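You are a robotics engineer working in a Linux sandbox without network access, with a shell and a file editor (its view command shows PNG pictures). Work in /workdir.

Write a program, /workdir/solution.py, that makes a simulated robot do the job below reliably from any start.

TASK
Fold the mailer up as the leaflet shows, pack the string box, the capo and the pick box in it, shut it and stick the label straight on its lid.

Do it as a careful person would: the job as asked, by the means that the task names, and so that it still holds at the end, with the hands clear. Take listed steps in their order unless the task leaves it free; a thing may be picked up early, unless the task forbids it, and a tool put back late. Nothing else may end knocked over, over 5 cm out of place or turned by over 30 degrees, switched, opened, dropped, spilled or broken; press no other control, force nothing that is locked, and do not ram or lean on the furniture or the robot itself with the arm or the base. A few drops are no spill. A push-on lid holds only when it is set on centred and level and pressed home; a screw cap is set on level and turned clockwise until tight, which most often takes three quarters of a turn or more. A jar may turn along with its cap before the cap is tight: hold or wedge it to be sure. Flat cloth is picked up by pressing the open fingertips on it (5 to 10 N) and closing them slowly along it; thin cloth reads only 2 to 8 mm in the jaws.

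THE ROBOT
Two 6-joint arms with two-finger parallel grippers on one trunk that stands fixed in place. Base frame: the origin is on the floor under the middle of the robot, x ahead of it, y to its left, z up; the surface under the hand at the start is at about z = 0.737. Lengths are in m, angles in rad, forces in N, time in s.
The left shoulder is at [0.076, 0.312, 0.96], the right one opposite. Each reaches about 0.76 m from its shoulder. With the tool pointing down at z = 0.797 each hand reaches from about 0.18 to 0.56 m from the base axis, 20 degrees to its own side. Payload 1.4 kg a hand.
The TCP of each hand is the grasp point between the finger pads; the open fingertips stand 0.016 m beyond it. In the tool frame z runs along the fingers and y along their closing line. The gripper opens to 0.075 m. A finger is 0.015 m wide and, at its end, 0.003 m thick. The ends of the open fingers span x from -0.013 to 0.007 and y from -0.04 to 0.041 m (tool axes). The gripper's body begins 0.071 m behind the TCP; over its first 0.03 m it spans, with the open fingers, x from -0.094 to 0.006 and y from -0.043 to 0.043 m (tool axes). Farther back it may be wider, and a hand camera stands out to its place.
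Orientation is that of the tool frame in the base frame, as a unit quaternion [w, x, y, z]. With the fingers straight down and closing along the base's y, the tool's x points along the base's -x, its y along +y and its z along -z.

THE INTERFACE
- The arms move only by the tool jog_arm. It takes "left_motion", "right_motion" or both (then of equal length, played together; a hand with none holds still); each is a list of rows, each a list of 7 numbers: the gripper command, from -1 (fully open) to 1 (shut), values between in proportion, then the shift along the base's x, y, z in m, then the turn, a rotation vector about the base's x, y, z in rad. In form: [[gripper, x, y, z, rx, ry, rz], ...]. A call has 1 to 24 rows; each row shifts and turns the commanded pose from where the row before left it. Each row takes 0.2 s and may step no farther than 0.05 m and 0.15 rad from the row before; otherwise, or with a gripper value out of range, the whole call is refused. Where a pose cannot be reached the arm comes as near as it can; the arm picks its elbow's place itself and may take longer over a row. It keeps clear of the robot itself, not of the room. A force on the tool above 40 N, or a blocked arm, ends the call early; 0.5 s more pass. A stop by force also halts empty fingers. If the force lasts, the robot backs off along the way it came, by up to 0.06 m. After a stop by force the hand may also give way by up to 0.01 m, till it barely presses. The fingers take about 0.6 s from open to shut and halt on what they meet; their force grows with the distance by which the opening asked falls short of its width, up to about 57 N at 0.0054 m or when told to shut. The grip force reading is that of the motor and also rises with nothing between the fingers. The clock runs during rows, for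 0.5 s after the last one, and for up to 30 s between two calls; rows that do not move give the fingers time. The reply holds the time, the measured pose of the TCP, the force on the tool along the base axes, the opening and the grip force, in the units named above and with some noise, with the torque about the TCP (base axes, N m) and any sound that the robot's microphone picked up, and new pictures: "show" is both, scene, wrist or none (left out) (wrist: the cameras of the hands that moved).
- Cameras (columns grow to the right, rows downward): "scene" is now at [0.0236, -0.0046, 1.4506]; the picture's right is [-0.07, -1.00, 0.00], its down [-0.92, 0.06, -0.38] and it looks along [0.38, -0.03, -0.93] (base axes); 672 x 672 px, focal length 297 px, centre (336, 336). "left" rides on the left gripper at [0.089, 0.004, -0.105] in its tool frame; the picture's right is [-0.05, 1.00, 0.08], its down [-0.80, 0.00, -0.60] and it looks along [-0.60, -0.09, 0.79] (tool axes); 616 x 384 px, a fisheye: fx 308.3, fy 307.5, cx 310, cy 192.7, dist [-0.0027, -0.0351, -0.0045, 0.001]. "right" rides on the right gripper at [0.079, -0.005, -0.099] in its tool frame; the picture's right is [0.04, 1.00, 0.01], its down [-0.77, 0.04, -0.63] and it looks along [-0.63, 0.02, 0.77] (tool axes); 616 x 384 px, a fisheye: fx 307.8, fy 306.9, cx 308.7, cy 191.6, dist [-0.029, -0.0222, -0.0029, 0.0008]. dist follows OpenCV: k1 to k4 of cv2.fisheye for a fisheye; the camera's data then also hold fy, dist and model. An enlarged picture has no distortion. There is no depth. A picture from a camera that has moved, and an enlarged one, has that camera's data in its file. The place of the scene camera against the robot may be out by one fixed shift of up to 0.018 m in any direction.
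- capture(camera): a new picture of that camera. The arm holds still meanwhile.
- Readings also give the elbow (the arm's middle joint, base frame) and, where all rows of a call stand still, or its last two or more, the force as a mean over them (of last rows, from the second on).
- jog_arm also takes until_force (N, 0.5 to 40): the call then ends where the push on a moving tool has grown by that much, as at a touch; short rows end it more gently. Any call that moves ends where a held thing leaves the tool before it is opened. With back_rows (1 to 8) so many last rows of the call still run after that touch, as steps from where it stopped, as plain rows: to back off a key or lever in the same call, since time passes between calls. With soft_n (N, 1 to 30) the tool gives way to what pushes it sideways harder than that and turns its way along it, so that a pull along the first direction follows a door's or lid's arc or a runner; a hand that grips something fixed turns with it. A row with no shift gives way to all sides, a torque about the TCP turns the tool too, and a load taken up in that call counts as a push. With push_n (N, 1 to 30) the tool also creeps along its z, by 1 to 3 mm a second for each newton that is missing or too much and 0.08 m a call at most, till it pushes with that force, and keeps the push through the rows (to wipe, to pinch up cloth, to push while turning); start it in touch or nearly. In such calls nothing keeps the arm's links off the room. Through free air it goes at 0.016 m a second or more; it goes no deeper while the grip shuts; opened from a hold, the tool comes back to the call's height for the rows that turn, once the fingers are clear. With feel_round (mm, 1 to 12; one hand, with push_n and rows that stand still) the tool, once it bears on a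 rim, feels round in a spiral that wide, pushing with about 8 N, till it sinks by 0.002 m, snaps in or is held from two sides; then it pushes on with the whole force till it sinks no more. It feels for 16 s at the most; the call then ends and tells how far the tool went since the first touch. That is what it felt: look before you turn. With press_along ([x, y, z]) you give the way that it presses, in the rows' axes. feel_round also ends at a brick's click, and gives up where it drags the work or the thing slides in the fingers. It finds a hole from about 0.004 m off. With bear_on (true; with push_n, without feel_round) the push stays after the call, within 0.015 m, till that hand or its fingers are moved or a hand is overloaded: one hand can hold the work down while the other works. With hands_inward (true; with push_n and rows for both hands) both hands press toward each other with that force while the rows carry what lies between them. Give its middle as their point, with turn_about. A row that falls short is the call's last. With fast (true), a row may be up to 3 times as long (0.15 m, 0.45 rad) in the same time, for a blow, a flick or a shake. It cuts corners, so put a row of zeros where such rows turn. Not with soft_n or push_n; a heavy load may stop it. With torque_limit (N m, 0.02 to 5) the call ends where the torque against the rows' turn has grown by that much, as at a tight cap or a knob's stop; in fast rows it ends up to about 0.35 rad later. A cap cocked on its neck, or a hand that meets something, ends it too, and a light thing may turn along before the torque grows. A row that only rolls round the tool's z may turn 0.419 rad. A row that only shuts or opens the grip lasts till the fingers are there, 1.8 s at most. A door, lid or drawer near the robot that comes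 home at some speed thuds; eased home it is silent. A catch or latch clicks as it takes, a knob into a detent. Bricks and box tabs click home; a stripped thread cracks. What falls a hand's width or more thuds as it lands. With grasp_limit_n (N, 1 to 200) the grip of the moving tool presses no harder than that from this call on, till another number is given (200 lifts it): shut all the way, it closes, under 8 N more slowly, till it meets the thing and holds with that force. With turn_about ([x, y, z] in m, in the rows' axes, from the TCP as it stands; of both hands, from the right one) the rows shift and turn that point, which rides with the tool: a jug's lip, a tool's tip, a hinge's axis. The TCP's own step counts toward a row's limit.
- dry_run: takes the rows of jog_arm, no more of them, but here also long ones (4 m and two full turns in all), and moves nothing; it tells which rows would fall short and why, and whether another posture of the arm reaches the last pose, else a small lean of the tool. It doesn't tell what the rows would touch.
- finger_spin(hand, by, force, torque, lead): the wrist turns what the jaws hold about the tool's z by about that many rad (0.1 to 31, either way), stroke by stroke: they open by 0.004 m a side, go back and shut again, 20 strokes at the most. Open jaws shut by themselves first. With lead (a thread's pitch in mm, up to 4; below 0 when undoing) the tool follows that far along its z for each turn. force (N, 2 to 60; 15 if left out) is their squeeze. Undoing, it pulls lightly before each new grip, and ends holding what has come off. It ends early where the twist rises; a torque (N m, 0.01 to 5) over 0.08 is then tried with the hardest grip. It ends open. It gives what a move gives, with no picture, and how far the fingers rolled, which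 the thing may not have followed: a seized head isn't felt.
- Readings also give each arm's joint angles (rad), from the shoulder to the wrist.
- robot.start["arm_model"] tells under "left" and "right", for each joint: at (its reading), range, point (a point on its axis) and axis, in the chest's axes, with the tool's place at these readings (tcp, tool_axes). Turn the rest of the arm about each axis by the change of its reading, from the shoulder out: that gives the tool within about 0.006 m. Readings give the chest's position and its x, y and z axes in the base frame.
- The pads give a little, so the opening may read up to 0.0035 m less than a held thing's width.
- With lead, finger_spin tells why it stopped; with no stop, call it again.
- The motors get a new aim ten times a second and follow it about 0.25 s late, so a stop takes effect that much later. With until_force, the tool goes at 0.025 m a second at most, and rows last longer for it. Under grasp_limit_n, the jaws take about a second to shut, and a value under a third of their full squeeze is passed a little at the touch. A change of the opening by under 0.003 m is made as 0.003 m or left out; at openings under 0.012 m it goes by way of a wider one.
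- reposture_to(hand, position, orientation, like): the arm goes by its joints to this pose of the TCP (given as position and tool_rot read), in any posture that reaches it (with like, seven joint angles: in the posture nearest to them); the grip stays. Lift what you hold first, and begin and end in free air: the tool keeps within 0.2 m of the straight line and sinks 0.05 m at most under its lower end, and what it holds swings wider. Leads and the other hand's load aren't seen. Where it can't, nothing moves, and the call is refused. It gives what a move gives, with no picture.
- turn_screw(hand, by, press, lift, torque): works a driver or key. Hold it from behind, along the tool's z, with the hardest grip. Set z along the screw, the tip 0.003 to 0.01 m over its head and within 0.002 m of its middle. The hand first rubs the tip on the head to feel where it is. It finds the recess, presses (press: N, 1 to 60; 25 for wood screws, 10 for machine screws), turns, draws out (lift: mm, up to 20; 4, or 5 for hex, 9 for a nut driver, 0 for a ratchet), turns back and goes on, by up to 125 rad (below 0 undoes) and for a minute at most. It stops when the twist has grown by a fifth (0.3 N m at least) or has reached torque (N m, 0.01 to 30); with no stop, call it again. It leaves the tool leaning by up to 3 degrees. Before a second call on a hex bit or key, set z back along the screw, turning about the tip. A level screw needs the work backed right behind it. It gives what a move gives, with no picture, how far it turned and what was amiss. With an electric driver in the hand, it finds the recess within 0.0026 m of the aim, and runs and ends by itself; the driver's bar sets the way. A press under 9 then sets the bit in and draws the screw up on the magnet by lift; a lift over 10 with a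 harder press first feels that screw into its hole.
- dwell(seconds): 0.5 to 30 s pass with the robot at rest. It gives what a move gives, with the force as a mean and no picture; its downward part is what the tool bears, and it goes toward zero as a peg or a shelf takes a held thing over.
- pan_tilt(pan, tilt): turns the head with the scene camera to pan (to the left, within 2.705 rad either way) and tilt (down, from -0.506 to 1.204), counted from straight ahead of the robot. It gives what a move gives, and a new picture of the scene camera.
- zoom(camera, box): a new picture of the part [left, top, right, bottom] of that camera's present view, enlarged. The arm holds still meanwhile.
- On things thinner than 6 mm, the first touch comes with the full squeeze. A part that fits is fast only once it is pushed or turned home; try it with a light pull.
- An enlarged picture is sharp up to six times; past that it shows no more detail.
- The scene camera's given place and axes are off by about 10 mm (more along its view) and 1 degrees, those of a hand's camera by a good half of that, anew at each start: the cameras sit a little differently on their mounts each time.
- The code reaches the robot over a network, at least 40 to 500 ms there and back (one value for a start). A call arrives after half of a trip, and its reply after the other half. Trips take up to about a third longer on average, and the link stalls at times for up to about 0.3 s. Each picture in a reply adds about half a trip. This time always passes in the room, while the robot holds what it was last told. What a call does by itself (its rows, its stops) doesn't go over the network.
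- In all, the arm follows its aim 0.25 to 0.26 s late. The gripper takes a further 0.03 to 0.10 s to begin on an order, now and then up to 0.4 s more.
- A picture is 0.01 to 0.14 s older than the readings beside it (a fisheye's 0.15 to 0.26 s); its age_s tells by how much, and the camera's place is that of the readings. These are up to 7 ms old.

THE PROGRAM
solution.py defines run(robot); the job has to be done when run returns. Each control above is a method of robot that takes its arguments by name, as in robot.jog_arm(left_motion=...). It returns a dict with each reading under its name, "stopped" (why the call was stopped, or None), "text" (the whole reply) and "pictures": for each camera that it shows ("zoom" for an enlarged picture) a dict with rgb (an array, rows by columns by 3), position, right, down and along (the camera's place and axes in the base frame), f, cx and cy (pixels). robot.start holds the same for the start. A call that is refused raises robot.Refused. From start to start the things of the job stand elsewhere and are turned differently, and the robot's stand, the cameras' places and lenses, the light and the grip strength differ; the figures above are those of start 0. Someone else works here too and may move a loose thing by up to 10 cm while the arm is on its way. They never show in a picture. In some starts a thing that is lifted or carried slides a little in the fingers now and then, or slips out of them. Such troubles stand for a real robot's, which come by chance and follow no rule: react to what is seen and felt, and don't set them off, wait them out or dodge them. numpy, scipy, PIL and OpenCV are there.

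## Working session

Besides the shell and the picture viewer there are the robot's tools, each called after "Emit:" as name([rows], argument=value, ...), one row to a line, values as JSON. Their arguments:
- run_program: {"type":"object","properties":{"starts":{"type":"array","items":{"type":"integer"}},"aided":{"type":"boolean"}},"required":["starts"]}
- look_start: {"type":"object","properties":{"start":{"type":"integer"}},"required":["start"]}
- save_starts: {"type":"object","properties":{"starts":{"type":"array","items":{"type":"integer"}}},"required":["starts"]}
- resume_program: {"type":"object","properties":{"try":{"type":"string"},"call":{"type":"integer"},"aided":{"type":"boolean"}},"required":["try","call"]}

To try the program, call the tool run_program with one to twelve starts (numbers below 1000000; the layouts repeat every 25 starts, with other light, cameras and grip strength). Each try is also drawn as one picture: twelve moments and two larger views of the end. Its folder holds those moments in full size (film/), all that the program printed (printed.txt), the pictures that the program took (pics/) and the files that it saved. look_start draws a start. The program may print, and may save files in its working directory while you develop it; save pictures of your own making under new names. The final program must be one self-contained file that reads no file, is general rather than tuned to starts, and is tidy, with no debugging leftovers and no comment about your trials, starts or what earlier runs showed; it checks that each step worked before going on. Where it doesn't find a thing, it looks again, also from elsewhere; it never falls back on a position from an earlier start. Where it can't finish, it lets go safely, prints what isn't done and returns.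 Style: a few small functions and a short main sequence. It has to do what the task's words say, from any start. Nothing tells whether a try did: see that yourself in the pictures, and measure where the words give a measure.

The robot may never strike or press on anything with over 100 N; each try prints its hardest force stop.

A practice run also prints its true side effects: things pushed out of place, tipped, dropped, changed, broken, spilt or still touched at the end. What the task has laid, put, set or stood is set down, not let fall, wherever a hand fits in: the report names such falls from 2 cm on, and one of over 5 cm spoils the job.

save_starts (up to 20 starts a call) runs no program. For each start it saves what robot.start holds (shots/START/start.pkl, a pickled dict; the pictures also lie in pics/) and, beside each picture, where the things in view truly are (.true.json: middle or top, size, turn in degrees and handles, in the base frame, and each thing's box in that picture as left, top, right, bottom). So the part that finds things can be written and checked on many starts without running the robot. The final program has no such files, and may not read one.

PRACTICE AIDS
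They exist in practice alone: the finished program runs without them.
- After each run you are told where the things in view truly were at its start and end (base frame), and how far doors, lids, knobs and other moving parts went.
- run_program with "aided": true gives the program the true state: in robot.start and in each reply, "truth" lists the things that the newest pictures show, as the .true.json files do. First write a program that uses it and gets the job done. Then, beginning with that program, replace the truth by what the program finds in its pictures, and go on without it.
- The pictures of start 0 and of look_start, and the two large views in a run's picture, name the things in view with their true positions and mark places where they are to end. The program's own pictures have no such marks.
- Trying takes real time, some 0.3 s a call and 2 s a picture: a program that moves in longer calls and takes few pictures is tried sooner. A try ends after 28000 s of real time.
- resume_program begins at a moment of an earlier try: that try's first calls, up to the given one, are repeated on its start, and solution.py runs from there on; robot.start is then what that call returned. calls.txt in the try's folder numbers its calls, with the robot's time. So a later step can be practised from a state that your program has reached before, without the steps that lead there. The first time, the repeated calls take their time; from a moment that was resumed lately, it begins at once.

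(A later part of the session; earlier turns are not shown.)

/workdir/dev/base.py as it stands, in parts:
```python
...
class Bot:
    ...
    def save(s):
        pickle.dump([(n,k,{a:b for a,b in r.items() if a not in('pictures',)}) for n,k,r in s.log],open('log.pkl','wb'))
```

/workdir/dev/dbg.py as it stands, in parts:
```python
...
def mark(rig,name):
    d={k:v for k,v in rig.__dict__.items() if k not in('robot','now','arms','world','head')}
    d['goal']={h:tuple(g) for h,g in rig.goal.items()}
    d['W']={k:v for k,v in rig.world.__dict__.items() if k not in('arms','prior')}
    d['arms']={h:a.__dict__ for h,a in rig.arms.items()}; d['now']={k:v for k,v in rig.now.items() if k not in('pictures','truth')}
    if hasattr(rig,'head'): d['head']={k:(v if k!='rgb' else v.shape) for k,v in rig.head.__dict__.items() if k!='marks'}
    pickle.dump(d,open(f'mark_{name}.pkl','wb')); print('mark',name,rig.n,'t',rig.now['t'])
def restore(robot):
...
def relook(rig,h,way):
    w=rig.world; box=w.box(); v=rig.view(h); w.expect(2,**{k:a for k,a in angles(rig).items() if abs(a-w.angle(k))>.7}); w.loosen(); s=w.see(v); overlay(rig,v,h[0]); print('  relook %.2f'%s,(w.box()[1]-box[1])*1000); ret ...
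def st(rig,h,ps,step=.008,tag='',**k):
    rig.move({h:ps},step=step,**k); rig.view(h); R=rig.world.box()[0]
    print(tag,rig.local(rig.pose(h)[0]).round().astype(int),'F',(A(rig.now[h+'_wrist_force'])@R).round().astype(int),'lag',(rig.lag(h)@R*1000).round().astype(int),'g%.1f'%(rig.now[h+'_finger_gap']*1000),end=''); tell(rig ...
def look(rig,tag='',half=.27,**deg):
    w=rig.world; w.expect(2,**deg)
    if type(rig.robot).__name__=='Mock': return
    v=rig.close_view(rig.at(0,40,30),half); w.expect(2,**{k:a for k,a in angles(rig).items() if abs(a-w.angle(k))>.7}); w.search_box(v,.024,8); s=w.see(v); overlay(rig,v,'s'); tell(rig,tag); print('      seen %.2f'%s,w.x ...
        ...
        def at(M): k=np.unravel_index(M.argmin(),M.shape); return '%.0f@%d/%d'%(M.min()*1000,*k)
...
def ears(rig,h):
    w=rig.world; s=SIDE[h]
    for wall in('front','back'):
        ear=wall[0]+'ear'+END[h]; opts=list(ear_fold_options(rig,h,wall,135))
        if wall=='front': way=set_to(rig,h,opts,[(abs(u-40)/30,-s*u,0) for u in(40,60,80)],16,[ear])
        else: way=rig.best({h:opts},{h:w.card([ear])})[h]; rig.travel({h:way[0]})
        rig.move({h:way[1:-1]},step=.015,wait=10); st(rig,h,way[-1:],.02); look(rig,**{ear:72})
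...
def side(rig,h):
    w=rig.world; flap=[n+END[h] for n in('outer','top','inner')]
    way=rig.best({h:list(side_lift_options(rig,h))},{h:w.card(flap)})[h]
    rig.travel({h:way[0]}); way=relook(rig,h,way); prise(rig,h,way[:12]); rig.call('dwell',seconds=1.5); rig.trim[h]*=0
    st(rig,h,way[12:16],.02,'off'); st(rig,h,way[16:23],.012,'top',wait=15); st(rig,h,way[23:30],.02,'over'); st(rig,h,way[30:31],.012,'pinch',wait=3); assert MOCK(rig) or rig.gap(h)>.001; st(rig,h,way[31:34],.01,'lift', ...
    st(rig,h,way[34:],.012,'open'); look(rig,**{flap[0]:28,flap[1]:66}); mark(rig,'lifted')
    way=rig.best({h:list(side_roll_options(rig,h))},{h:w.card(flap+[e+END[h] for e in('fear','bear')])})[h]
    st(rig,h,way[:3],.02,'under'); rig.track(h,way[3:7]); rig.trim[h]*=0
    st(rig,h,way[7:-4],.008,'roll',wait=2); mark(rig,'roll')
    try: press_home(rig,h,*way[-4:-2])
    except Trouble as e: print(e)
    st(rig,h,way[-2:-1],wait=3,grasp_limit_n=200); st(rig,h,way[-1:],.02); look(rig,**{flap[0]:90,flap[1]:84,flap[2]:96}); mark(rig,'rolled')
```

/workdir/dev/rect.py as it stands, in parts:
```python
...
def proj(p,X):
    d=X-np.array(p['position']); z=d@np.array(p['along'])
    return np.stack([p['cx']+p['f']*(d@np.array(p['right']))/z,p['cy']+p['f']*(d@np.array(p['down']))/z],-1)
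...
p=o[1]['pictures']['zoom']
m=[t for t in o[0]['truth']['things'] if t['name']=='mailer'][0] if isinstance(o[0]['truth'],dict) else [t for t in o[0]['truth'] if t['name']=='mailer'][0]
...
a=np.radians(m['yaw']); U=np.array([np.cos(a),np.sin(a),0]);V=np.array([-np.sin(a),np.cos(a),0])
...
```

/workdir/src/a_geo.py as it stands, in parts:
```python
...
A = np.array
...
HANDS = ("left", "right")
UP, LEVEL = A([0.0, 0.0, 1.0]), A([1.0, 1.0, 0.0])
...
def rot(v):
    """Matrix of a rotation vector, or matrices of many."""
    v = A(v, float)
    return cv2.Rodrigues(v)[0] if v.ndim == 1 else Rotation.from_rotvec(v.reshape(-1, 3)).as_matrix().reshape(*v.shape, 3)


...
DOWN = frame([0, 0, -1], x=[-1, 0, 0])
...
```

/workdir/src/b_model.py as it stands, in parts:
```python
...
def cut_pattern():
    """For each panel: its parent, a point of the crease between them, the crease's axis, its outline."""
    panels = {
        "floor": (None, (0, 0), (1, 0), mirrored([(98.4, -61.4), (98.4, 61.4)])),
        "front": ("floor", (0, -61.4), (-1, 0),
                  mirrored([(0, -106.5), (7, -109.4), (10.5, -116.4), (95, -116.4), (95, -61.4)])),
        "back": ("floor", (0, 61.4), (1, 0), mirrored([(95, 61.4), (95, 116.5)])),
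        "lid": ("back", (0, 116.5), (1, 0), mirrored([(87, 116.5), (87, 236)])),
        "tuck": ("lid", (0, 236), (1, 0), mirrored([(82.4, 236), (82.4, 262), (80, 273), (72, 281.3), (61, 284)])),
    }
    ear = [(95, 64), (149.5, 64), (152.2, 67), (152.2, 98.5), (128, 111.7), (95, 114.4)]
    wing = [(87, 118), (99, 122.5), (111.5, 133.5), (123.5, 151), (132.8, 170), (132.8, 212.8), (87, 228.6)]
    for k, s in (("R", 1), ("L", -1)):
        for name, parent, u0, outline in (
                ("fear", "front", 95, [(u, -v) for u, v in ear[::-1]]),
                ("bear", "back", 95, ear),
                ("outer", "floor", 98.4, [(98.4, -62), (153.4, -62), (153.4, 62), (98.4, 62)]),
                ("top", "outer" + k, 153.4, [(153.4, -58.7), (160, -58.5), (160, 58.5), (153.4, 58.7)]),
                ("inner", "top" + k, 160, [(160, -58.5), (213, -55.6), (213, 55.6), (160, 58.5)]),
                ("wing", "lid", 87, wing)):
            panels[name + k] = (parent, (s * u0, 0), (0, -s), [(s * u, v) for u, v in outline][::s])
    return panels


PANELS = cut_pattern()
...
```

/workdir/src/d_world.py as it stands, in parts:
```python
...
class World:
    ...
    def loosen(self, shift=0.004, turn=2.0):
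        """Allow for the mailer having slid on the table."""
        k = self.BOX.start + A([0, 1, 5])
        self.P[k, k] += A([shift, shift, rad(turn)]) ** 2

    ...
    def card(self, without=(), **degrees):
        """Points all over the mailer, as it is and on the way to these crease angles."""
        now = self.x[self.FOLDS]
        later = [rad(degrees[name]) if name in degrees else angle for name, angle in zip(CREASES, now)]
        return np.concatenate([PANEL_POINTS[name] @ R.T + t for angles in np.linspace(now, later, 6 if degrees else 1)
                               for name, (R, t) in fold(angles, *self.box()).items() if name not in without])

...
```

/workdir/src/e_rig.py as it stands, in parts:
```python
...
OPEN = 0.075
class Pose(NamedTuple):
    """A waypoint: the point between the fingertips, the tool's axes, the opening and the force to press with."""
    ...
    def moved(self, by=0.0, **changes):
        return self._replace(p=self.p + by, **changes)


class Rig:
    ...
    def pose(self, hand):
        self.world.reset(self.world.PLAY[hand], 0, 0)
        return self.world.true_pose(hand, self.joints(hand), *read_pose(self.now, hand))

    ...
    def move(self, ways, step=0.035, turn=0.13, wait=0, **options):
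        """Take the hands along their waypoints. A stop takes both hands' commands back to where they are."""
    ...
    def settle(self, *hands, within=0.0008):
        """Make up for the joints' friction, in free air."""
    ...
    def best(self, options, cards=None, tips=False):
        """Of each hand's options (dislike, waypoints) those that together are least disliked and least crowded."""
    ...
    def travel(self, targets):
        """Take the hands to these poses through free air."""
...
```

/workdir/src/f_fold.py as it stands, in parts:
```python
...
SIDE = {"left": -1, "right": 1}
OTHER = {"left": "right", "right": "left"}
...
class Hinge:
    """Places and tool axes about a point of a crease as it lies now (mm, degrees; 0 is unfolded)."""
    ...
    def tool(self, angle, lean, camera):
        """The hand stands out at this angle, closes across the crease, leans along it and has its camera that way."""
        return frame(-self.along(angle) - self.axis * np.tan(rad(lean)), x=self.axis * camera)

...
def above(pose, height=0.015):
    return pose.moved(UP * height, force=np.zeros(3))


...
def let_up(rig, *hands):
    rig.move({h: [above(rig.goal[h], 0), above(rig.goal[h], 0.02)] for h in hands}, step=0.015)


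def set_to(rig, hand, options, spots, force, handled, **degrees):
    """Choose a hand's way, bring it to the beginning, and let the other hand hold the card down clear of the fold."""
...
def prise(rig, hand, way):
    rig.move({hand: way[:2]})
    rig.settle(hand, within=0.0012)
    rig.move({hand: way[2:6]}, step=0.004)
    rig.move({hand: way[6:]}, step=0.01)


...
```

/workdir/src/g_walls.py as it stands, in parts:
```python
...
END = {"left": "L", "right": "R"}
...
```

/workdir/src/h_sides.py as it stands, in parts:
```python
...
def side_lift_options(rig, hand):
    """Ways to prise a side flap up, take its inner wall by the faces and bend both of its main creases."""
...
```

```bash
cd /workdir && cat dev/mock.py && cat >> src/h_sides.py <<'E'


def carry_options(rig, hand, shift, turn):
    """Ways to take the mailer by a finished side wall and draw it over the table."""
    s, middle = SIDE[hand], rig.at(0, 0)
    for place, lean, camera in product((-6, -16), (12, 20, 28), (s, -s)):
        outer = Hinge(rig, "outer" + END[hand], place)
        grip = Pose(outer.at(20, 90, 3.3), outer.tool(90, s * lean, camera))
        way = [Pose(middle + shift * k + rot(UP * turn * k) @ (grip.p - middle), rot(UP * turn * k) @ grip.R, 0, -2 * UP) for k in np.linspace(0, 1, 5)]
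        yield (lean / 25) ** 2, [above(grip, 0.06).moved(gap=0.04), grip.moved(gap=0.04), grip, *way] + [
            above(way[-1], height).moved(gap=0.04) for height in (0, 0.06)]


def carry(rig, hand, shift, turn):
    way = rig.best({hand: list(carry_options(rig, hand, shift, turn))}, {hand: rig.at(0, 0, -100)[None]})[hand]
    rig.travel({hand: way[0]})
    rig.move({hand: way[1:3]}, step=0.02, wait=3)
    rig.move({hand: way[3:-2]}, step=0.015, turn=0.08)
    rig.move({hand: way[-2:]}, step=0.02)
    rig.world.x[rig.world.BOX] += [*shift, 0, 0, turn]
    rig.world.loosen(0.01, 4)
E
cat >> dev/dbg.py <<'E'
PARK={'left':Pose(A([.26,.36,.93]),DOWN,OPEN),'right':Pose(A([.26,-.36,.93]),DOWN,OPEN)}
E
cat > dev/x20.py <<'E'
def run(robot):
    rig=restore(robot); w=rig.world; L,R=HANDS
    rig.move({L:[rig.goal[L]]},grasp_limit_n=200); let_up(rig,R); rig.travel({R:PARK[R]}); carry(rig,L,A([0,.09,0]),0); look(rig); mark(rig,'moved')
    ears(rig,R); mark(rig,'ears'); side(rig,R); let_up(rig,L)
    rig.travel(PARK); look(rig); mark(rig,'tray')
E
./mo x20 061 rolled
```

```text
"""kinematic stand-in for the robot: catches crashes and out-of-reach rows"""
import sys,pickle,json,runpy,os,numpy as np
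sys.path.insert(0,'/workdir/dev')
from base import *
class Refused(Exception): pass
class Mock:
    Refused=Refused
    def __init__(s,n):
        s.start=pickle.load(open(f'/workdir/shots/{n}/start.pkl','rb'))
        T={}
        for c in['scene','left','right']:
            for t in json.load(open(f'/workdir/shots/{n}/pics/000_{c}.true.json'))['things']: T[t['name']]=t
        s.start['truth']=list(T.values()); s.r=dict(s.start); s.k={h:Kin(s.start,h) for h in('left','right')}; s.n=0; s.t=0
        s.c={h:(A(s.r[h+'_position']),quat(s.r[h+'_tool_rot'])) for h in s.k}
    def resume(s,d):
        s.r.update(d['now']); s.start=dict(s.r); s.c={h:(p-R@A([-.002,0,.016]),R) for h,(p,R) in d['sent'].items()}
    def reply(s,text=''):
        s.n+=1; r=dict(s.r); r['text']=text; r['stopped']=None; r['t']=s.t; r['pictures']=dict(s.start['pictures'],zoom=s.start['pictures']['scene']); return r
    def jog_arm(s,left_motion=None,right_motion=None,**k):
        text=[]
        for h,rows in(('left',left_motion),('right',right_motion)):
            if rows is None: continue
            assert 1<=len(rows)<=24
            p,R=s.c[h]; q=A(s.r[h+'_joint angles'])[J]; bad=None
            for i,row in enumerate(rows):
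                row=A(row); assert abs(row[0])<=1 and np.linalg.norm(row[1:4])<=.05 and np.linalg.norm(row[4:])<=.15,row
                p=p+row[1:4]; R=rotv(row[4:])@R; q,e=s.k[h].ik(p,R,q,.02)
                if e>1e-3:
                    bad=bad or f'{h} hand out of reach row {i} q {np.round(q,2)} e {e:.3f}'; p,R=s.k[h].fk(q)[:2]
            if bad: text.append(bad)
            s.c[h]=(p,R); qq=np.zeros(7); qq[J]=q; s.r[h+'_joint angles']=list(qq); s.r[h+'_position']=list(p); x=Rot.from_matrix(R).as_quat(); s.r[h+'_tool_rot']=[x[3],*x[:3]]
            s.r[h+'_finger_gap']=.075*(1-rows[-1][0])/2
        s.t+=.2*len(left_motion or right_motion)+.5
        return s.reply('\n'.join(text))
    def __getattr__(s,n): return lambda **k:s.reply()
if __name__=='__main__':
    os.makedirs('/tmp/mock',exist_ok=True); os.chdir('/tmp/mock')
    sys.tracebacklimit=3; import traceback; sys.excepthook=lambda t,v,b:print("ERROR",repr(v),[(f.name,f.lineno) for f in traceback.extract_tb(b)][1:])
    m=Mock(int(sys.argv[1])); runpy.run_path('/workdir/solution.py')['run'](m); print('mock calls',m.n,'t',m.t)
resume 061_start13 call 250
  plan cost 0.3 room 19 0.0s l d0.2 [-95  -6  81] tilt 12@-90 cam@-90
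  plan cost 13.8 room 19 0.0s travel
  why l 0 cost 13.8 d1.6 slack 781@8/3 table 93@9/3 robot 19@0/28 card -9@9/22 | [-85   6 237] tilt 36@-105 cam@-85 > [-95  -6  81] tilt 12@-90 cam@-90
  plan cost 0.7 room 19 0.3s r d0.4 [ 140 -111   61] tilt 25@-27 cam@-147 | l d0.2 [-40   0  23] tilt 15@-149 cam@150
  plan cost 7.6 room 19 0.1s r d1.0 [139 110  52] tilt 40@-27 cam@-143
  why r 22 cost 10.7 d4.2 slack 503@33/3 table 10@2/3 robot 19@0/28 card -1@22/4 | [147  -8  50] tilt 36@-64 cam@-101 > [134  -8 101] tilt 33@-106 cam@-84
  why r 20 cost 10.7 d3.8 slack 272@33/3 table 10@2/3 robot 19@0/28 card -2@22/6 | [147  -8  50] tilt 30@-55 cam@-98 > [134  -8 101] tilt 26@-111 cam@-86
  why r 14 cost 13.2 d1.6 slack 503@33/3 table 10@2/3 robot 19@0/28 card -3@7/23 | [147  -8  50] tilt 36@-64 cam@-101 > [134  -8 101] tilt 33@-106 cam@-84
  why r 12 cost 16.6 d1.2 slack 272@33/3 table 10@2/3 robot 19@0/28 card -3@7/23 | [147  -8  50] tilt 30@-55 cam@-98 > [134  -8 101] tilt 26@-111 cam@-86
ERROR Trouble('the arms have no room for this move') [('run', 1214), ('side', 1198)]
```

```bash
cd /workdir && python3 - <<'E'
s=open('dev/dbg.py').read()
s=s.replace('''    way=rig.best({h:list(side_lift_options(rig,h))},{h:w.card(flap)})[h]
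    rig.travel({h:way[0]}); way''','''    let_up(rig,OTHER[h]); way=set_to(rig,h,list(side_lift_options(rig,h)),[(u/15,-SIDE[h]*u,0) for u in(0,20,40)],18,flap)
    way''')
open('dev/dbg.py','w').write(s)
E
./mo x20 061 rolled
```

```text
resume 061_start13 call 250
  plan cost 0.3 room 19 0.0s l d0.2 [-95  -6  81] tilt 12@-90 cam@-90
  plan cost 13.8 room 19 0.0s travel
  why l 0 cost 13.8 d1.6 slack 781@8/3 table 93@9/3 robot 19@0/28 card -9@9/22 | [-85   6 237] tilt 36@-105 cam@-85 > [-95  -6  81] tilt 12@-90 cam@-90
  plan cost 0.7 room 19 0.3s r d0.4 [ 140 -111   61] tilt 25@-27 cam@-147 | l d0.2 [-40   0  23] tilt 15@-149 cam@150
  plan cost 7.6 room 19 0.0s r d1.0 [139 110  52] tilt 40@-27 cam@-143
  plan cost 17.8 room 14 0.5s r d4.2 [195  -8  25] tilt 10@-53 cam@-91 | l d4.2 [-40   0  23] tilt 43@-149 cam@-149
  why r 0 cost 10.7 d4.2 slack 503@33/3 table 10@2/3 robot 19@0/28 card -1@22/4 | [147  -8  50] tilt 36@-64 cam@-101 > [134  -8 101] tilt 33@-106 cam@-84
  why l 0 cost 7.1 d4.2 slack 749@1/2 table 10@1/2 robot 19@0/28 string box 14@1/26 card 1@1/19 | [-40   0   3] tilt 43@-149 cam@-149 > [-40   0   3] tilt 43@-149 cam@-149
  plan cost 2.4 room 19 0.0s r d2.1 [131 -32  69] tilt 28@-81 cam@-93
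mock calls 88 t 143.59999999999994
```

Emit:
resume_program(try="061_start13", call=250, aided=true)

```text
start 13: the program crashed; ended at 448 s after 39 calls; force stops 0; side effects: pa mailer is still touched; pa mailer left roll is still touched; picture: runs/062_start13/film.png
truly, at the start (base frame, m): mailer middle [0.399, 0.083, 0.751], turned -89.0 degrees; string box middle [0.335, 0.376, 0.764], turned -79.0 degrees; mailer inside top [0.403, 0.083, 0.753], turned -89.0 degrees; capo middle [0.419, 0.398, 0.765], turned -76.0 degrees; pick box middle [0.491, 0.401, 0.765], turned -145.0 degrees; label middle [0.572, -0.274, 0.825], turned -74.0 degrees; mailer right front ear middle [0.313, -0.04, 0.751], turned to -0.0 degrees (shut 90.0, open 0.0); mailer left inner wall middle [0.397, 0.27, 0.751], turned to 0.0 degrees (shut 90.0, open 0.0); mailer left wall top middle [0.398, 0.24, 0.751], turned to 0.0 degrees (shut 90.0, open 0.0); mailer front wall middle [0.31, 0.082, 0.751], turned to 0.0 degrees (shut 90.0, open 0.0); mailer left front ear middle [0.31, 0.204, 0.751], turned to -0.0 degrees (shut 90.0, open 0.0); mailer left outer wall middle [0.398, 0.209, 0.751], turned to 0.0 degrees (shut 90.0, open 0.0); spares tray middle [0.419, 0.398, 0.755], turned -76.0 degrees; mailer right outer wall middle [0.4, -0.043, 0.751], turned to 0.0 degrees (shut 90.0, open 0.0); mailer right wall top middle [0.401, -0.074, 0.751], turned to 0.0 degrees (shut 90.0, open 0.0); mailer right inner wall middle [0.401, -0.104, 0.751], turned to 0.0 degrees (shut 90.0, open 0.0)
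truly, at the end (base frame, m): mailer middle [0.435, 0.114, 0.751], turned -94.0 degrees; string box middle [0.335, 0.376, 0.764], turned -79.0 degrees; mailer inside top [0.439, 0.114, 0.753], turned -94.0 degrees; capo middle [0.419, 0.398, 0.765], turned -76.0 degrees; pick box middle [0.491, 0.401, 0.765], turned -145.0 degrees; label middle [0.572, -0.274, 0.825], turned -74.0 degrees; mailer right wall top middle [0.424, -0.042, 0.751], turned to 0.1 degrees (shut 90.0, open 0.0); mailer right inner wall middle [0.422, -0.072, 0.751], turned to 0.3 degrees (shut 90.0, open 0.0); mailer left inner wall middle [0.442, 0.206, 0.778], turned to 85.4 degrees (shut 90.0, open 0.0); mailer right outer wall middle [0.426, -0.011, 0.751], turned to -0.0 degrees (shut 90.0, open 0.0); mailer right front ear middle [0.391, 0.013, 0.778], turned to 70.6 degrees (shut 90.0, open 0.0); mailer left outer wall middle [0.442, 0.213, 0.779], turned to 89.5 degrees (shut 90.0, open 0.0); mailer left back ear middle [0.477, 0.207, 0.778], turned to 89.5 degrees (shut 90.0, open 0.0); mailer left wall top middle [0.442, 0.209, 0.806], turned to 95.0 degrees (shut 90.0, open 0.0); mailer left front ear middle [0.407, 0.212, 0.778], turned to 89.5 degrees (shut 90.0, open 0.0); mailer back wall middle [0.497, 0.11, 0.779], turned to 88.3 degrees (shut 90.0, open 0.0)
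truly, parts that move: mailer right front ear turns from 90 (shut) to 0 (open) degrees: -0 at the start, -7.7 to 128.4 on the way, 70.6 at the end; mailer left inner wall turns from 90 (shut) to 0 (open) degrees: 0 at the start, -0.6 to 109.8 on the way, 85.4 at the end; mailer left wall top turns from 90 (shut) to 0 (open) degrees: 0 at the start, 0 to 95 on the way, 95 at the end; mailer front wall turns from 90 (shut) to 0 (open) degrees: 0 at the start, 0 to 88 on the way, 88 at the end; mailer left front ear turns from 90 (shut) to 0 (open) degrees: -0 at the start, -0 to 93 on the way, 89.5 at the end; mailer left outer wall turns from 90 (shut) to 0 (open) degrees: 0 at the start, 0 to 90.4 on the way, 89.5 at the end; mailer right outer wall turns from 90 (shut) to 0 (open) degrees: 0 at the start, 0 to 0.3 on the way, -0 at the end; mailer right wall top turns from 90 (shut) to 0 (open) degrees: 0 at the start, -0.3 to 0.1 on the way, 0.1 at the end
 tilt 12@-90 cam@-90
  plan cost 13.8 room 19 0.0s travel
  why l 0 cost 13.8 d1.6 slack 781@8/3 table 93@9/3 robot 19@0/28 card -9@9/22 | [-85   6 237] tilt 36@-105 cam@-85 > [-95  -6  81] tilt 12@-90 cam@-90
  ! 255 None ['the left for..the left forearm leant on something, up to 6 N']
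  258  box [435 111 751 -93   0] back=88 bearL=90 fearL=90 front=88 innerL=95 lid=6 outerL=90 topL=84
      seen 0.79 [432.8 106.  751.2] -94.3
mark moved 258 t 381.3
  plan cost 0.7 room 19 0.3s r d0.4 [ 139 -111   60] tilt 25@-27 cam@-143 | l d0.2 [-40   0  23] tilt 15@-146 cam@153
 [104 -37  58] F [-1  2  0] lag [-4  8 11] g0.0  263   fearR=71
  264   
      seen 0.90 [432.3 105.9 751.2] -94.3
  plan cost 8.7 room 19 0.0s r d1.0 [142 104  54] tilt 40@-27 cam@-140
 [108   2  54] F [0 1 0] lag [-2  7  9] g0.0  269   bearR=69
  270   
      seen 0.86 [432.4 105.9 751.2] -94.3
mark ears 270 t 408.5
  plan cost 18.7 room 19 0.5s r d4.2 [195  -8  25] tilt 10@-53 cam@-91 | l d4.2 [-40   0  23] tilt 43@-146 cam@-146
  why r 0 cost 12.6 d4.2 slack 484@33/3 table 10@2/3 robot 19@0/28 card -2@22/6 | [147  -8  50] tilt 36@-64 cam@-101 > [134  -8 101] tilt 33@-106 cam@-84
  why l 0 cost 6.1 d4.2 slack 808@1/2 table 10@1/2 robot 19@0/28 card 1@1/19 | [-40   0   3] tilt 43@-146 cam@-146 > [-40   0   3] tilt 43@-146 cam@-146
  relook 0.76 [-2.4  1.3 -0. ]
off [226 -13   5] F [ 2 -2  9] lag [-4  5  5] g0.0  282  box [435 114 751 -94   0] innerL=85 topL=95
top [117 -18   7] F [ 1 -2  2] lag [-2  3 -3] g0.0  285   
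over [156 -16  20] F [ 1  1 -1] lag [-2  8  7] g60.5  287   
pinch [156 -16  19] F [1 0 0] lag [-2  8  7] g0.0  289   
Traceback (most recent call last):
  File "solution.py", line 1214, in run
    ears(rig,R); mark(rig,'ears'); side(rig,R); let_up(rig,L)
                                   ~~~~^^^^^^^
  File "solution.py", line 1200, in side
    st(rig,h,way[12:16],.02,'off'); st(rig,h,way[16:23],.012,'top',wait=15); st(rig,h,way[23:30],.02,'over'); st(rig,h,way[30:31],.012,'pinch',wait=3); assert MOCK(rig) or rig.gap(h)>.001; st(rig,h,way[31:34],.01,'lift',wait=10)
                                                                                                                                                               ^^^^^^^^^^^^^^^^^^^^^^^^^^^^
AssertionError
```

```bash
cd /workdir && head -c 1700 runs/062*/printed.txt; python3 m.py 062 500 3 './ov*'
```

```text
  plan cost 0.3 room 19 0.0s l d0.2 [-95  -6  81] tilt 12@-90 cam@-90
  plan cost 13.8 room 19 0.0s travel
  why l 0 cost 13.8 d1.6 slack 781@8/3 table 93@9/3 robot 19@0/28 card -9@9/22 | [-85   6 237] tilt 36@-105 cam@-85 > [-95  -6  81] tilt 12@-90 cam@-90
  ! 255 None ['the left for..the left forearm leant on something, up to 6 N']
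  258  box [435 111 751 -93   0] back=88 bearL=90 fearL=90 front=88 innerL=95 lid=6 outerL=90 topL=84
      seen 0.79 [432.8 106.  751.2] -94.3
mark moved 258 t 381.3
  plan cost 0.7 room 19 0.3s r d0.4 [ 139 -111   60] tilt 25@-27 cam@-143 | l d0.2 [-40   0  23] tilt 15@-146 cam@153
 [104 -37  58] F [-1  2  0] lag [-4  8 11] g0.0  263   fearR=71
  264   
      seen 0.90 [432.3 105.9 751.2] -94.3
  plan cost 8.7 room 19 0.0s r d1.0 [142 104  54] tilt 40@-27 cam@-140
 [108   2  54] F [0 1 0] lag [-2  7  9] g0.0  269   bearR=69
  270   
      seen 0.86 [432.4 105.9 751.2] -94.3
mark ears 270 t 408.5
  plan cost 18.7 room 19 0.5s r d4.2 [195  -8  25] tilt 10@-53 cam@-91 | l d4.2 [-40   0  23] tilt 43@-146 cam@-146
  why r 0 cost 12.6 d4.2 slack 484@33/3 table 10@2/3 robot 19@0/28 card -2@22/6 | [147  -8  50] tilt 36@-64 cam@-101 > [134  -8 101] tilt 33@-106 cam@-84
  why l 0 cost 6.1 d4.2 slack 808@1/2 table 10@1/2 robot 19@0/28 card 1@1/19 | [-40   0   3] tilt 43@-146 cam@-146 > [-40   0   3] tilt 43@-146 cam@-146
  relook 0.76 [-2.4  1.3 -0. ]
off [226 -13   5] F [ 2 -2  9] lag [-4  5  5] g0.0  282  box [435 114 751 -94   0] innerL=85 topL=95
top [117 -18   7] F [ 1 -2  2] lag [-2  3 -3] g0.0  285   
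over [156 -16  20] F [ 1  1 -1] lag [-2  8  7] g60.5  287   
pinch [156 -16  19] F [1 0 0] lag [-2  8  7] g0.0  289   
Traceback (most recent caruns/062_start13 4 (1500, 811)
```

View /tmp/a.png

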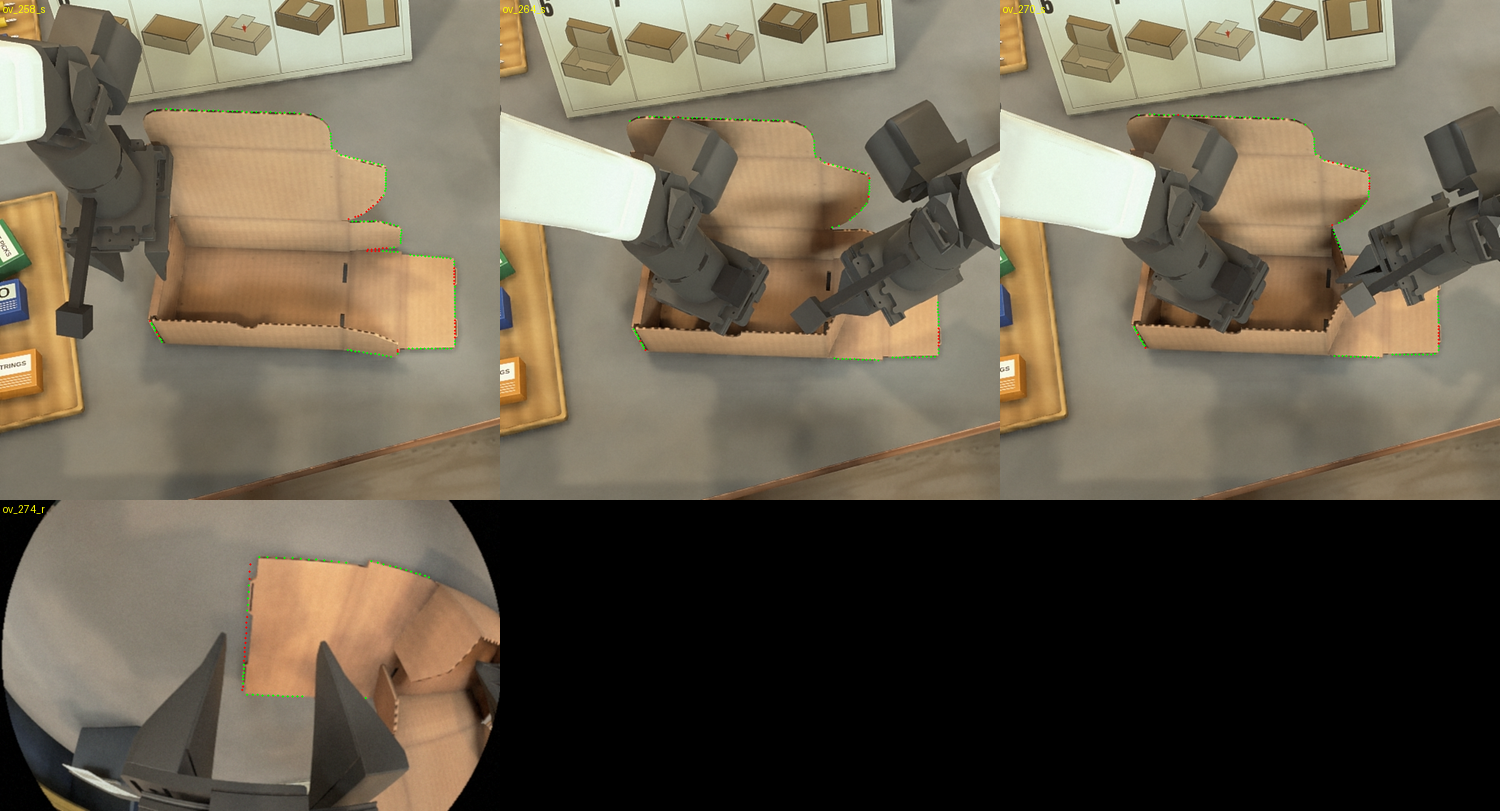

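```bash
cd /workdir && cat dev/rect.py dev/lib.py; ls runs/062*/pics | tail -12; python3 - <<'E'
from PIL import Image
import glob
fs=sorted(glob.glob('/workdir/runs/062*/pics/*right.png'))
print(fs)
im=Image.open(fs[-5]).crop((200,40,480,280)).resize((1120,960),Image.BICUBIC); im.save('/tmp/a.png')
E
```

```text
import pickle,numpy as np,cv2
def proj(p,X):
    d=X-np.array(p['position']); z=d@np.array(p['along'])
    return np.stack([p['cx']+p['f']*(d@np.array(p['right']))/z,p['cy']+p['f']*(d@np.array(p['down']))/z],-1)
o=pickle.load(open('runs/006_start7/obs.pkl','rb'))
p=o[1]['pictures']['zoom']
m=[t for t in o[0]['truth']['things'] if t['name']=='mailer'][0] if isinstance(o[0]['truth'],dict) else [t for t in o[0]['truth'] if t['name']=='mailer'][0]
print(m, p['f'])
a=np.radians(m['yaw']); U=np.array([np.cos(a),np.sin(a),0]);V=np.array([-np.sin(a),np.cos(a),0])
S=3
u,v=np.meshgrid(np.arange(-240*S,240*S)/S/1000,np.arange(310*S,-140*S,-1)/S/1000)
X=np.array(m['centre'])+[0,0,.0015]+u[...,None]*U+v[...,None]*V
q=proj(p,X).astype(np.float32)
im=cv2.remap(p['rgb'],q[...,0]-.5,q[...,1]-.5,cv2.INTER_CUBIC)
cv2.imwrite('/tmp/a.png',im[...,::-1])
import glob,json,pickle,sys,os,time
for f in sorted(glob.glob('/workdir/src/[a-d]_*.py')): exec(open(f).read())
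from PIL import Image
np.set_printoptions(suppress=True,precision=2,linewidth=170)
def loadpic(f):
    p=json.load(open(f[:-4]+'.json')); p['rgb']=A(Image.open(f).convert('RGB')); return p
def draw(view):
    im=view.rgb.copy(); uv,vis,good=view.marks
    for q,g in zip(uv[vis],good[vis]): cv2.circle(im,(int(round(q[0])),int(round(q[1]))),1,(0,255,0) if g else (255,0,0),-1)
    return im
317_zoom.json
317_zoom.png
322_right.json
322_right.png
330_right.json
330_right.png
334_right.json
334_right.png
336_right.json
336_right.png
338_right.json
338_right.png
['/workdir/runs/062_start13/pics/309_right.png', '/workdir/runs/062_start13/pics/316_right.png', '/workdir/runs/062_start13/pics/322_right.png', '/workdir/runs/062_start13/pics/330_right.png', '/workdir/runs/062_start13/pics/334_right.png', '/workdir/runs/062_start13/pics/336_right.png', '/workdir/runs/062_start13/pics/338_right.png']
```

View /tmp/a.png

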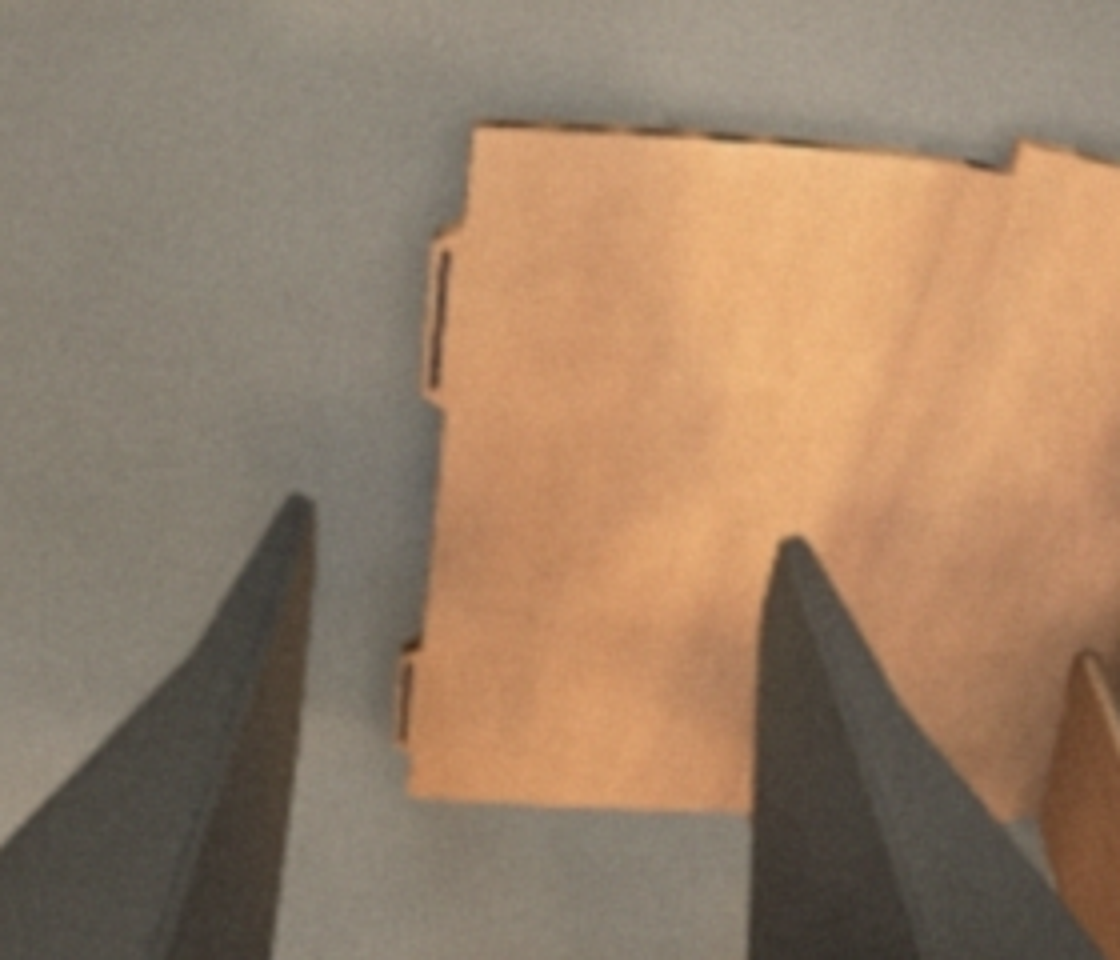

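```bash
cd /workdir && python3 - <<'E'
s=open('dev/rect.py').read()
s=s[:s.index('S=3')]
exec(s)
S=8
ims=[]
for sg in(1,-1):
    u,v=np.meshgrid(sg*np.arange(140*S,230*S)/S/1000,np.arange(70*S,-70*S,-1)/S/1000)
    X=np.array(m['centre'])+[0,0,.0014]+u[...,None]*U+v[...,None]*V
    q=proj(p,X).astype(np.float32)
    im=cv2.remap(p['rgb'],q[...,0]-.5,q[...,1]-.5,cv2.INTER_CUBIC)
    for uu in range(140,230,10): cv2.line(im,((uu-140)*S,0),((uu-140)*S,20),(255,255,255)); cv2.putText(im,str(uu),((uu-140)*S,35),0,.4,(255,255,255))
    for vv in range(-60,70,10): cv2.line(im,(700,(70-vv)*S),(720,(70-vv)*S),(255,255,255))
    ims.append(im)
cv2.imwrite('/tmp/a.png',np.hstack(ims)[...,::-1])
E
```

```text
{'name': 'mailer', 'centre': [0.344, 0.01, 0.736], 'size': [0.196, 0.123, 0.003], 'yaw': -88.0, 'tilt': 0, 'foot_top_z': [0.735, 0.738]} 751.0
```

View /tmp/a.png

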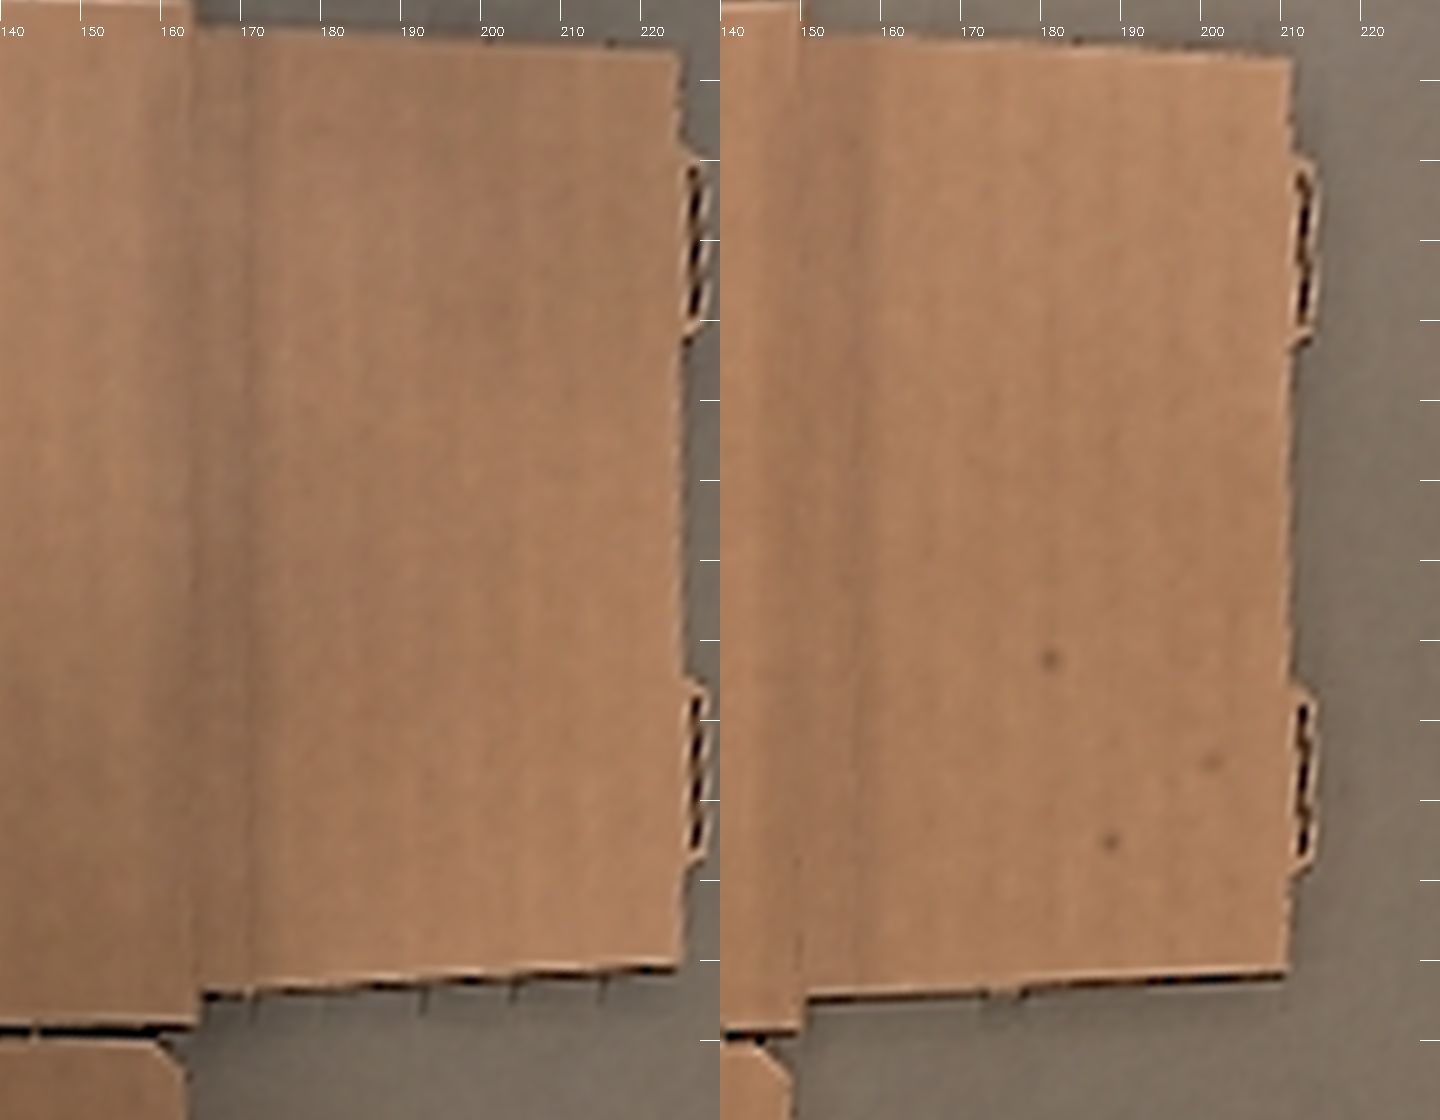

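```bash
cd /workdir && python3 - <<'E'
s=open('src/b_model.py').read()
s=s.replace('''[(160, -58.5), (213, -55.6), (213, 55.6), (160, 58.5)]),''','''[(u, -v) for u, v in inner[::-1]] + inner),''')
s=s.replace('''    for k, s in (("R", 1), ("L", -1)):
''','''    inner = [(213, 20), (216.2, 22), (216.2, 42.5), (213, 44.5), (213, 55.6), (160, 58.5)]
    for k, s in (("R", 1), ("L", -1)):
''')
open('src/b_model.py','w').write(s)
s=open('src/h_sides.py').read()
i=s.index('def carry_options')
s=s[:i]+'''def take_wall(rig, hand):
    """Grip a finished side wall."""
    s, options = SIDE[hand], []
    for place, lean in product((-8, -20), (20, 28)):
        outer = Hinge(rig, "outer" + END[hand], place)
        grip = Pose(outer.at(18, 90, 3.3), outer.tool(90, s * lean, s))
        options.append(((lean / 25) ** 2 - place / 20, [grip.moved(-0.06 * grip.R[:, 2], gap=0.04), grip.moved(gap=0.04), grip]))
    way = rig.best({hand: options}, {hand: rig.world.card([name for name in PANELS if name[-1] == END[hand] and "wing" not in name])})[hand]
    rig.travel({hand: way[0]})
    rig.move({hand: way[1:]}, step=0.02, wait=3)


def carry(rig, hand, shift, turn):
    """Draw the mailer over the table by the wall that the hand holds."""
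    middle, grip = rig.at(0, 0), rig.goal[hand]
    way = [Pose(middle + shift * k + rot(UP * turn * k) @ (grip.p - middle), rot(UP * turn * k) @ grip.R) for k in np.linspace(0, 1, 5)]
    rig.move(rig.best({hand: [(0, way)]}), step=0.015, turn=0.08)
    rig.world.x[rig.world.BOX] += [*shift, 0, 0, turn]
    rig.world.loosen(0.01, 4)


def bear_on(rig, hand, force):
    rig.move({hand: [Pose(*rig.pose(hand), 0.0, -force * UP)]}, step=0.012)
'''
open('src/h_sides.py','w').write(s)
s=open('dev/dbg.py').read()
s=s.replace('''    let_up(rig,OTHER[h]); way=set_to(rig,h,list(side_lift_options(rig,h)),[(u/15,-SIDE[h]*u,0) for u in(0,20,40)],18,flap)
    way=relook(rig,h,way); prise(rig,h,way[:12]);''','''    way=rig.best({h:list(side_lift_options(rig,h))},{h:w.card(flap)})[h]
    rig.travel({h:way[0]}); way=relook(rig,h,way)
    st(rig,h,way[:2],.035); rig.settle(h,within=.0012); st(rig,h,way[2:4],.004); st(rig,h,way[4:5],.004); st(rig,h,way[5:6],.004); st(rig,h,way[6:8],.01); st(rig,h,way[8:12],.01)
   ''')
open('dev/dbg.py','w').write(s)
E
cat > dev/x20.py <<'E'
def run(robot):
    rig=restore(robot); w=rig.world; L,R=HANDS
    let_up(rig,L); take_wall(rig,L); bear_on(rig,L,22); look(rig); mark(rig,'held')
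    side(rig,R); bear_on(rig,L,0); rig.move({L:[rig.goal[L].moved(gap=.04),rig.goal[L].moved(-.06*rig.goal[L].R[:,2],gap=.04)]},step=.015)
    rig.travel(PARK); look(rig); mark(rig,'tray')
E
./mo x20 062 ears
```

```text
resume 062_start13 call 270
  plan cost 1.7 room 19 0.0s l d1.0 [-95 -29  76] tilt 20@-90 cam@-90
  plan cost 28.7 room 16 0.0s r d4.2 [195  -8  25] tilt 10@-53 cam@-91
  why r 0 cost 12.6 d4.2 slack 484@33/3 table 10@2/3 robot 19@0/28 card -2@22/6 | [147  -8  50] tilt 36@-64 cam@-101 > [134  -8 101] tilt 33@-106 cam@-84
  plan cost 2.1 room 19 0.0s r d2.1 [131 -32  69] tilt 28@-81 cam@-93
mock calls 82 t 113.99999999999991
```

Emit:
resume_program(try="062_start13", call=270, aided=true)

```text
start 13: the program crashed; ended at 422 s after 4 calls; force stops 0; side effects: pa mailer left side is still touched; pa mailer left inner is still touched; pa mailer flap is still touched; picture: runs/063_start13/film.png
truly, at the start (base frame, m): mailer middle [0.399, 0.083, 0.751], turned -89.0 degrees; string box middle [0.335, 0.376, 0.764], turned -79.0 degrees; mailer inside top [0.403, 0.083, 0.753], turned -89.0 degrees; capo middle [0.419, 0.398, 0.765], turned -76.0 degrees; pick box middle [0.491, 0.401, 0.765], turned -145.0 degrees; label middle [0.572, -0.274, 0.825], turned -74.0 degrees; mailer right front ear middle [0.313, -0.04, 0.751], turned to -0.0 degrees (shut 90.0, open 0.0); mailer left inner wall middle [0.397, 0.27, 0.751], turned to 0.0 degrees (shut 90.0, open 0.0); mailer left wall top middle [0.398, 0.24, 0.751], turned to 0.0 degrees (shut 90.0, open 0.0); mailer front wall middle [0.31, 0.082, 0.751], turned to 0.0 degrees (shut 90.0, open 0.0); mailer left front ear middle [0.31, 0.204, 0.751], turned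 to -0.0 degrees (shut 90.0, open 0.0); mailer left outer wall middle [0.398, 0.209, 0.751], turned to 0.0 degrees (shut 90.0, open 0.0); spares tray middle [0.419, 0.398, 0.755], turned -76.0 degrees; mailer right outer wall middle [0.4, -0.043, 0.751], turned to 0.0 degrees (shut 90.0, open 0.0); mailer right wall top middle [0.401, -0.074, 0.751], turned to 0.0 degrees (shut 90.0, open 0.0); mailer right inner wall middle [0.401, -0.104, 0.751], turned to 0.0 degrees (shut 90.0, open 0.0)
truly, at the end (base frame, m): mailer middle [0.439, 0.109, 0.754], turned -93.0 degrees; string box middle [0.335, 0.376, 0.764], turned -79.0 degrees; mailer inside top [0.443, 0.108, 0.755], turned -93.0 degrees; capo middle [0.419, 0.398, 0.765], turned -76.0 degrees; pick box middle [0.491, 0.401, 0.765], turned -145.0 degrees; label middle [0.572, -0.274, 0.825], turned -74.0 degrees; mailer left inner wall middle [0.446, 0.2, 0.783], turned to 95.6 degrees (shut 90.0, open 0.0); mailer left outer wall middle [0.446, 0.207, 0.782], turned to 89.6 degrees (shut 90.0, open 0.0); mailer left wall top middle [0.447, 0.203, 0.81], turned to 84.8 degrees (shut 90.0, open 0.0); mailer left front ear middle [0.41, 0.205, 0.783], turned to 89.5 degrees (shut 90.0, open 0.0); mailer left back ear middle [0.481, 0.201, 0.78], turned to 89.5 degrees (shut 90.0, open 0.0); mailer right front ear middle [0.398, 0.007, 0.782], turned to 70.5 degrees (shut 90.0, open 0.0); mailer right back ear middle [0.472, 0.002, 0.779], turned to 68.7 degrees (shut 90.0, open 0.0); mailer right outer wall middle [0.432, -0.017, 0.754], turned to 0.3 degrees (shut 90.0, open 0.0); mailer right wall top middle [0.431, -0.048, 0.754], turned to -0.3 degrees (shut 90.0, open 0.0); mailer right lid wing middle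 [0.496, -0.002, 0.868], turned to 0.0 degrees (shut 90.0, open 0.0)
truly, parts that move: mailer right front ear turns from 90 (shut) to 0 (open) degrees: -0 at the start, -7.7 to 128.4 on the way, 70.5 at the end; mailer left inner wall turns from 90 (shut) to 0 (open) degrees: 0 at the start, 0 to 96.2 on the way, 95.6 at the end; mailer left wall top turns from 90 (shut) to 0 (open) degrees: 0 at the start, 0 to 84.8 on the way, 84.8 at the end; mailer front wall turns from 90 (shut) to 0 (open) degrees: 0 at the start, 0 to 87.9 on the way, 87.9 at the end; mailer left front ear turns from 90 (shut) to 0 (open) degrees: -0 at the start, -0 to 89.5 on the way, 89.5 at the end; mailer left outer wall turns from 90 (shut) to 0 (open) degrees: 0 at the start, 0 to 89.6 on the way, 89.6 at the end; mailer right outer wall turns from 90 (shut) to 0 (open) degrees: 0 at the start, 0 to 1 on the way, 0.3 at the end; mailer right wall top turns from 90 (shut) to 0 (open) degrees: 0 at the start, -0.3 to 0 on the way, -0.3 at the end
  plan cost 1.7 room 19 0.0s l d1.0 [-95 -29  76] tilt 20@-90 cam@-90
  ! 274 stopped in row 6 (left hand): the arm was blocked; the commanded pose is now the measured one ['the left for..the left forearm leant on something, up to 10 N', 'stopped in r..stopped in row 6 (left hand): the arm was blocked; the commanded pose is now the measured one']
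Traceback (most recent call last):
  File "solution.py", line 1220, in run
    let_up(rig,L); take_wall(rig,L); bear_on(rig,L,22); look(rig); mark(rig,'held')
                                     ~~~~~~~^^^^^^^^^^
  File "solution.py", line 1055, in bear_on
    rig.move({hand: [Pose(*rig.pose(hand), 0.0, -force * UP)]}, step=0.012)
    ~~~~~~~~^^^^^^^^^^^^^^^^^^^^^^^^^^^^^^^^^^^^^^^^^^^^^^^^^^^^^^^^^^^^^^^
  File "solution.py", line 655, in move
    raise Trouble("an arm was stopped on its way")
<run_path>.Trouble: an arm was stopped on its way
```

```bash
cd /workdir && head -c 1000 runs/063*/printed.txt; python3 m.py 063 380 4 0-999:right
```

```text
  plan cost 1.7 room 19 0.0s l d1.0 [-95 -29  76] tilt 20@-90 cam@-90
  ! 274 stopped in row 6 (left hand): the arm was blocked; the commanded pose is now the measured one ['the left for..the left forearm leant on something, up to 10 N', 'stopped in r..stopped in row 6 (left hand): the arm was blocked; the commanded pose is now the measured one']
Traceback (most recent call last):
  File "solution.py", line 1220, in run
    let_up(rig,L); take_wall(rig,L); bear_on(rig,L,22); look(rig); mark(rig,'held')
                                     ~~~~~~~^^^^^^^^^^
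  File "solution.py", line 1055, in bear_on
    rig.move({hand: [Pose(*rig.pose(hand), 0.0, -force * UP)]}, step=0.012)
    ~~~~~~~~^^^^^^^^^^^^^^^^^^^^^^^^^^^^^^^^^^^^^^^^^^^^^^^^^^^^^^^^^^^^^^^
  File "solution.py", liTraceback (most recent call last):
AttributeError: '_idat' object has no attribute 'fileno'

During handling of the above exception, another exception occurred:

Traceback (most recent call last):
  File "/workdir/m.py", line 22, in <module>
    M.save('/tmp/a.png'); print(d,len(fs),M.size)
    ~~~~~~^^^^^^^^^^^^^^
ValueError: cannot write empty image
```

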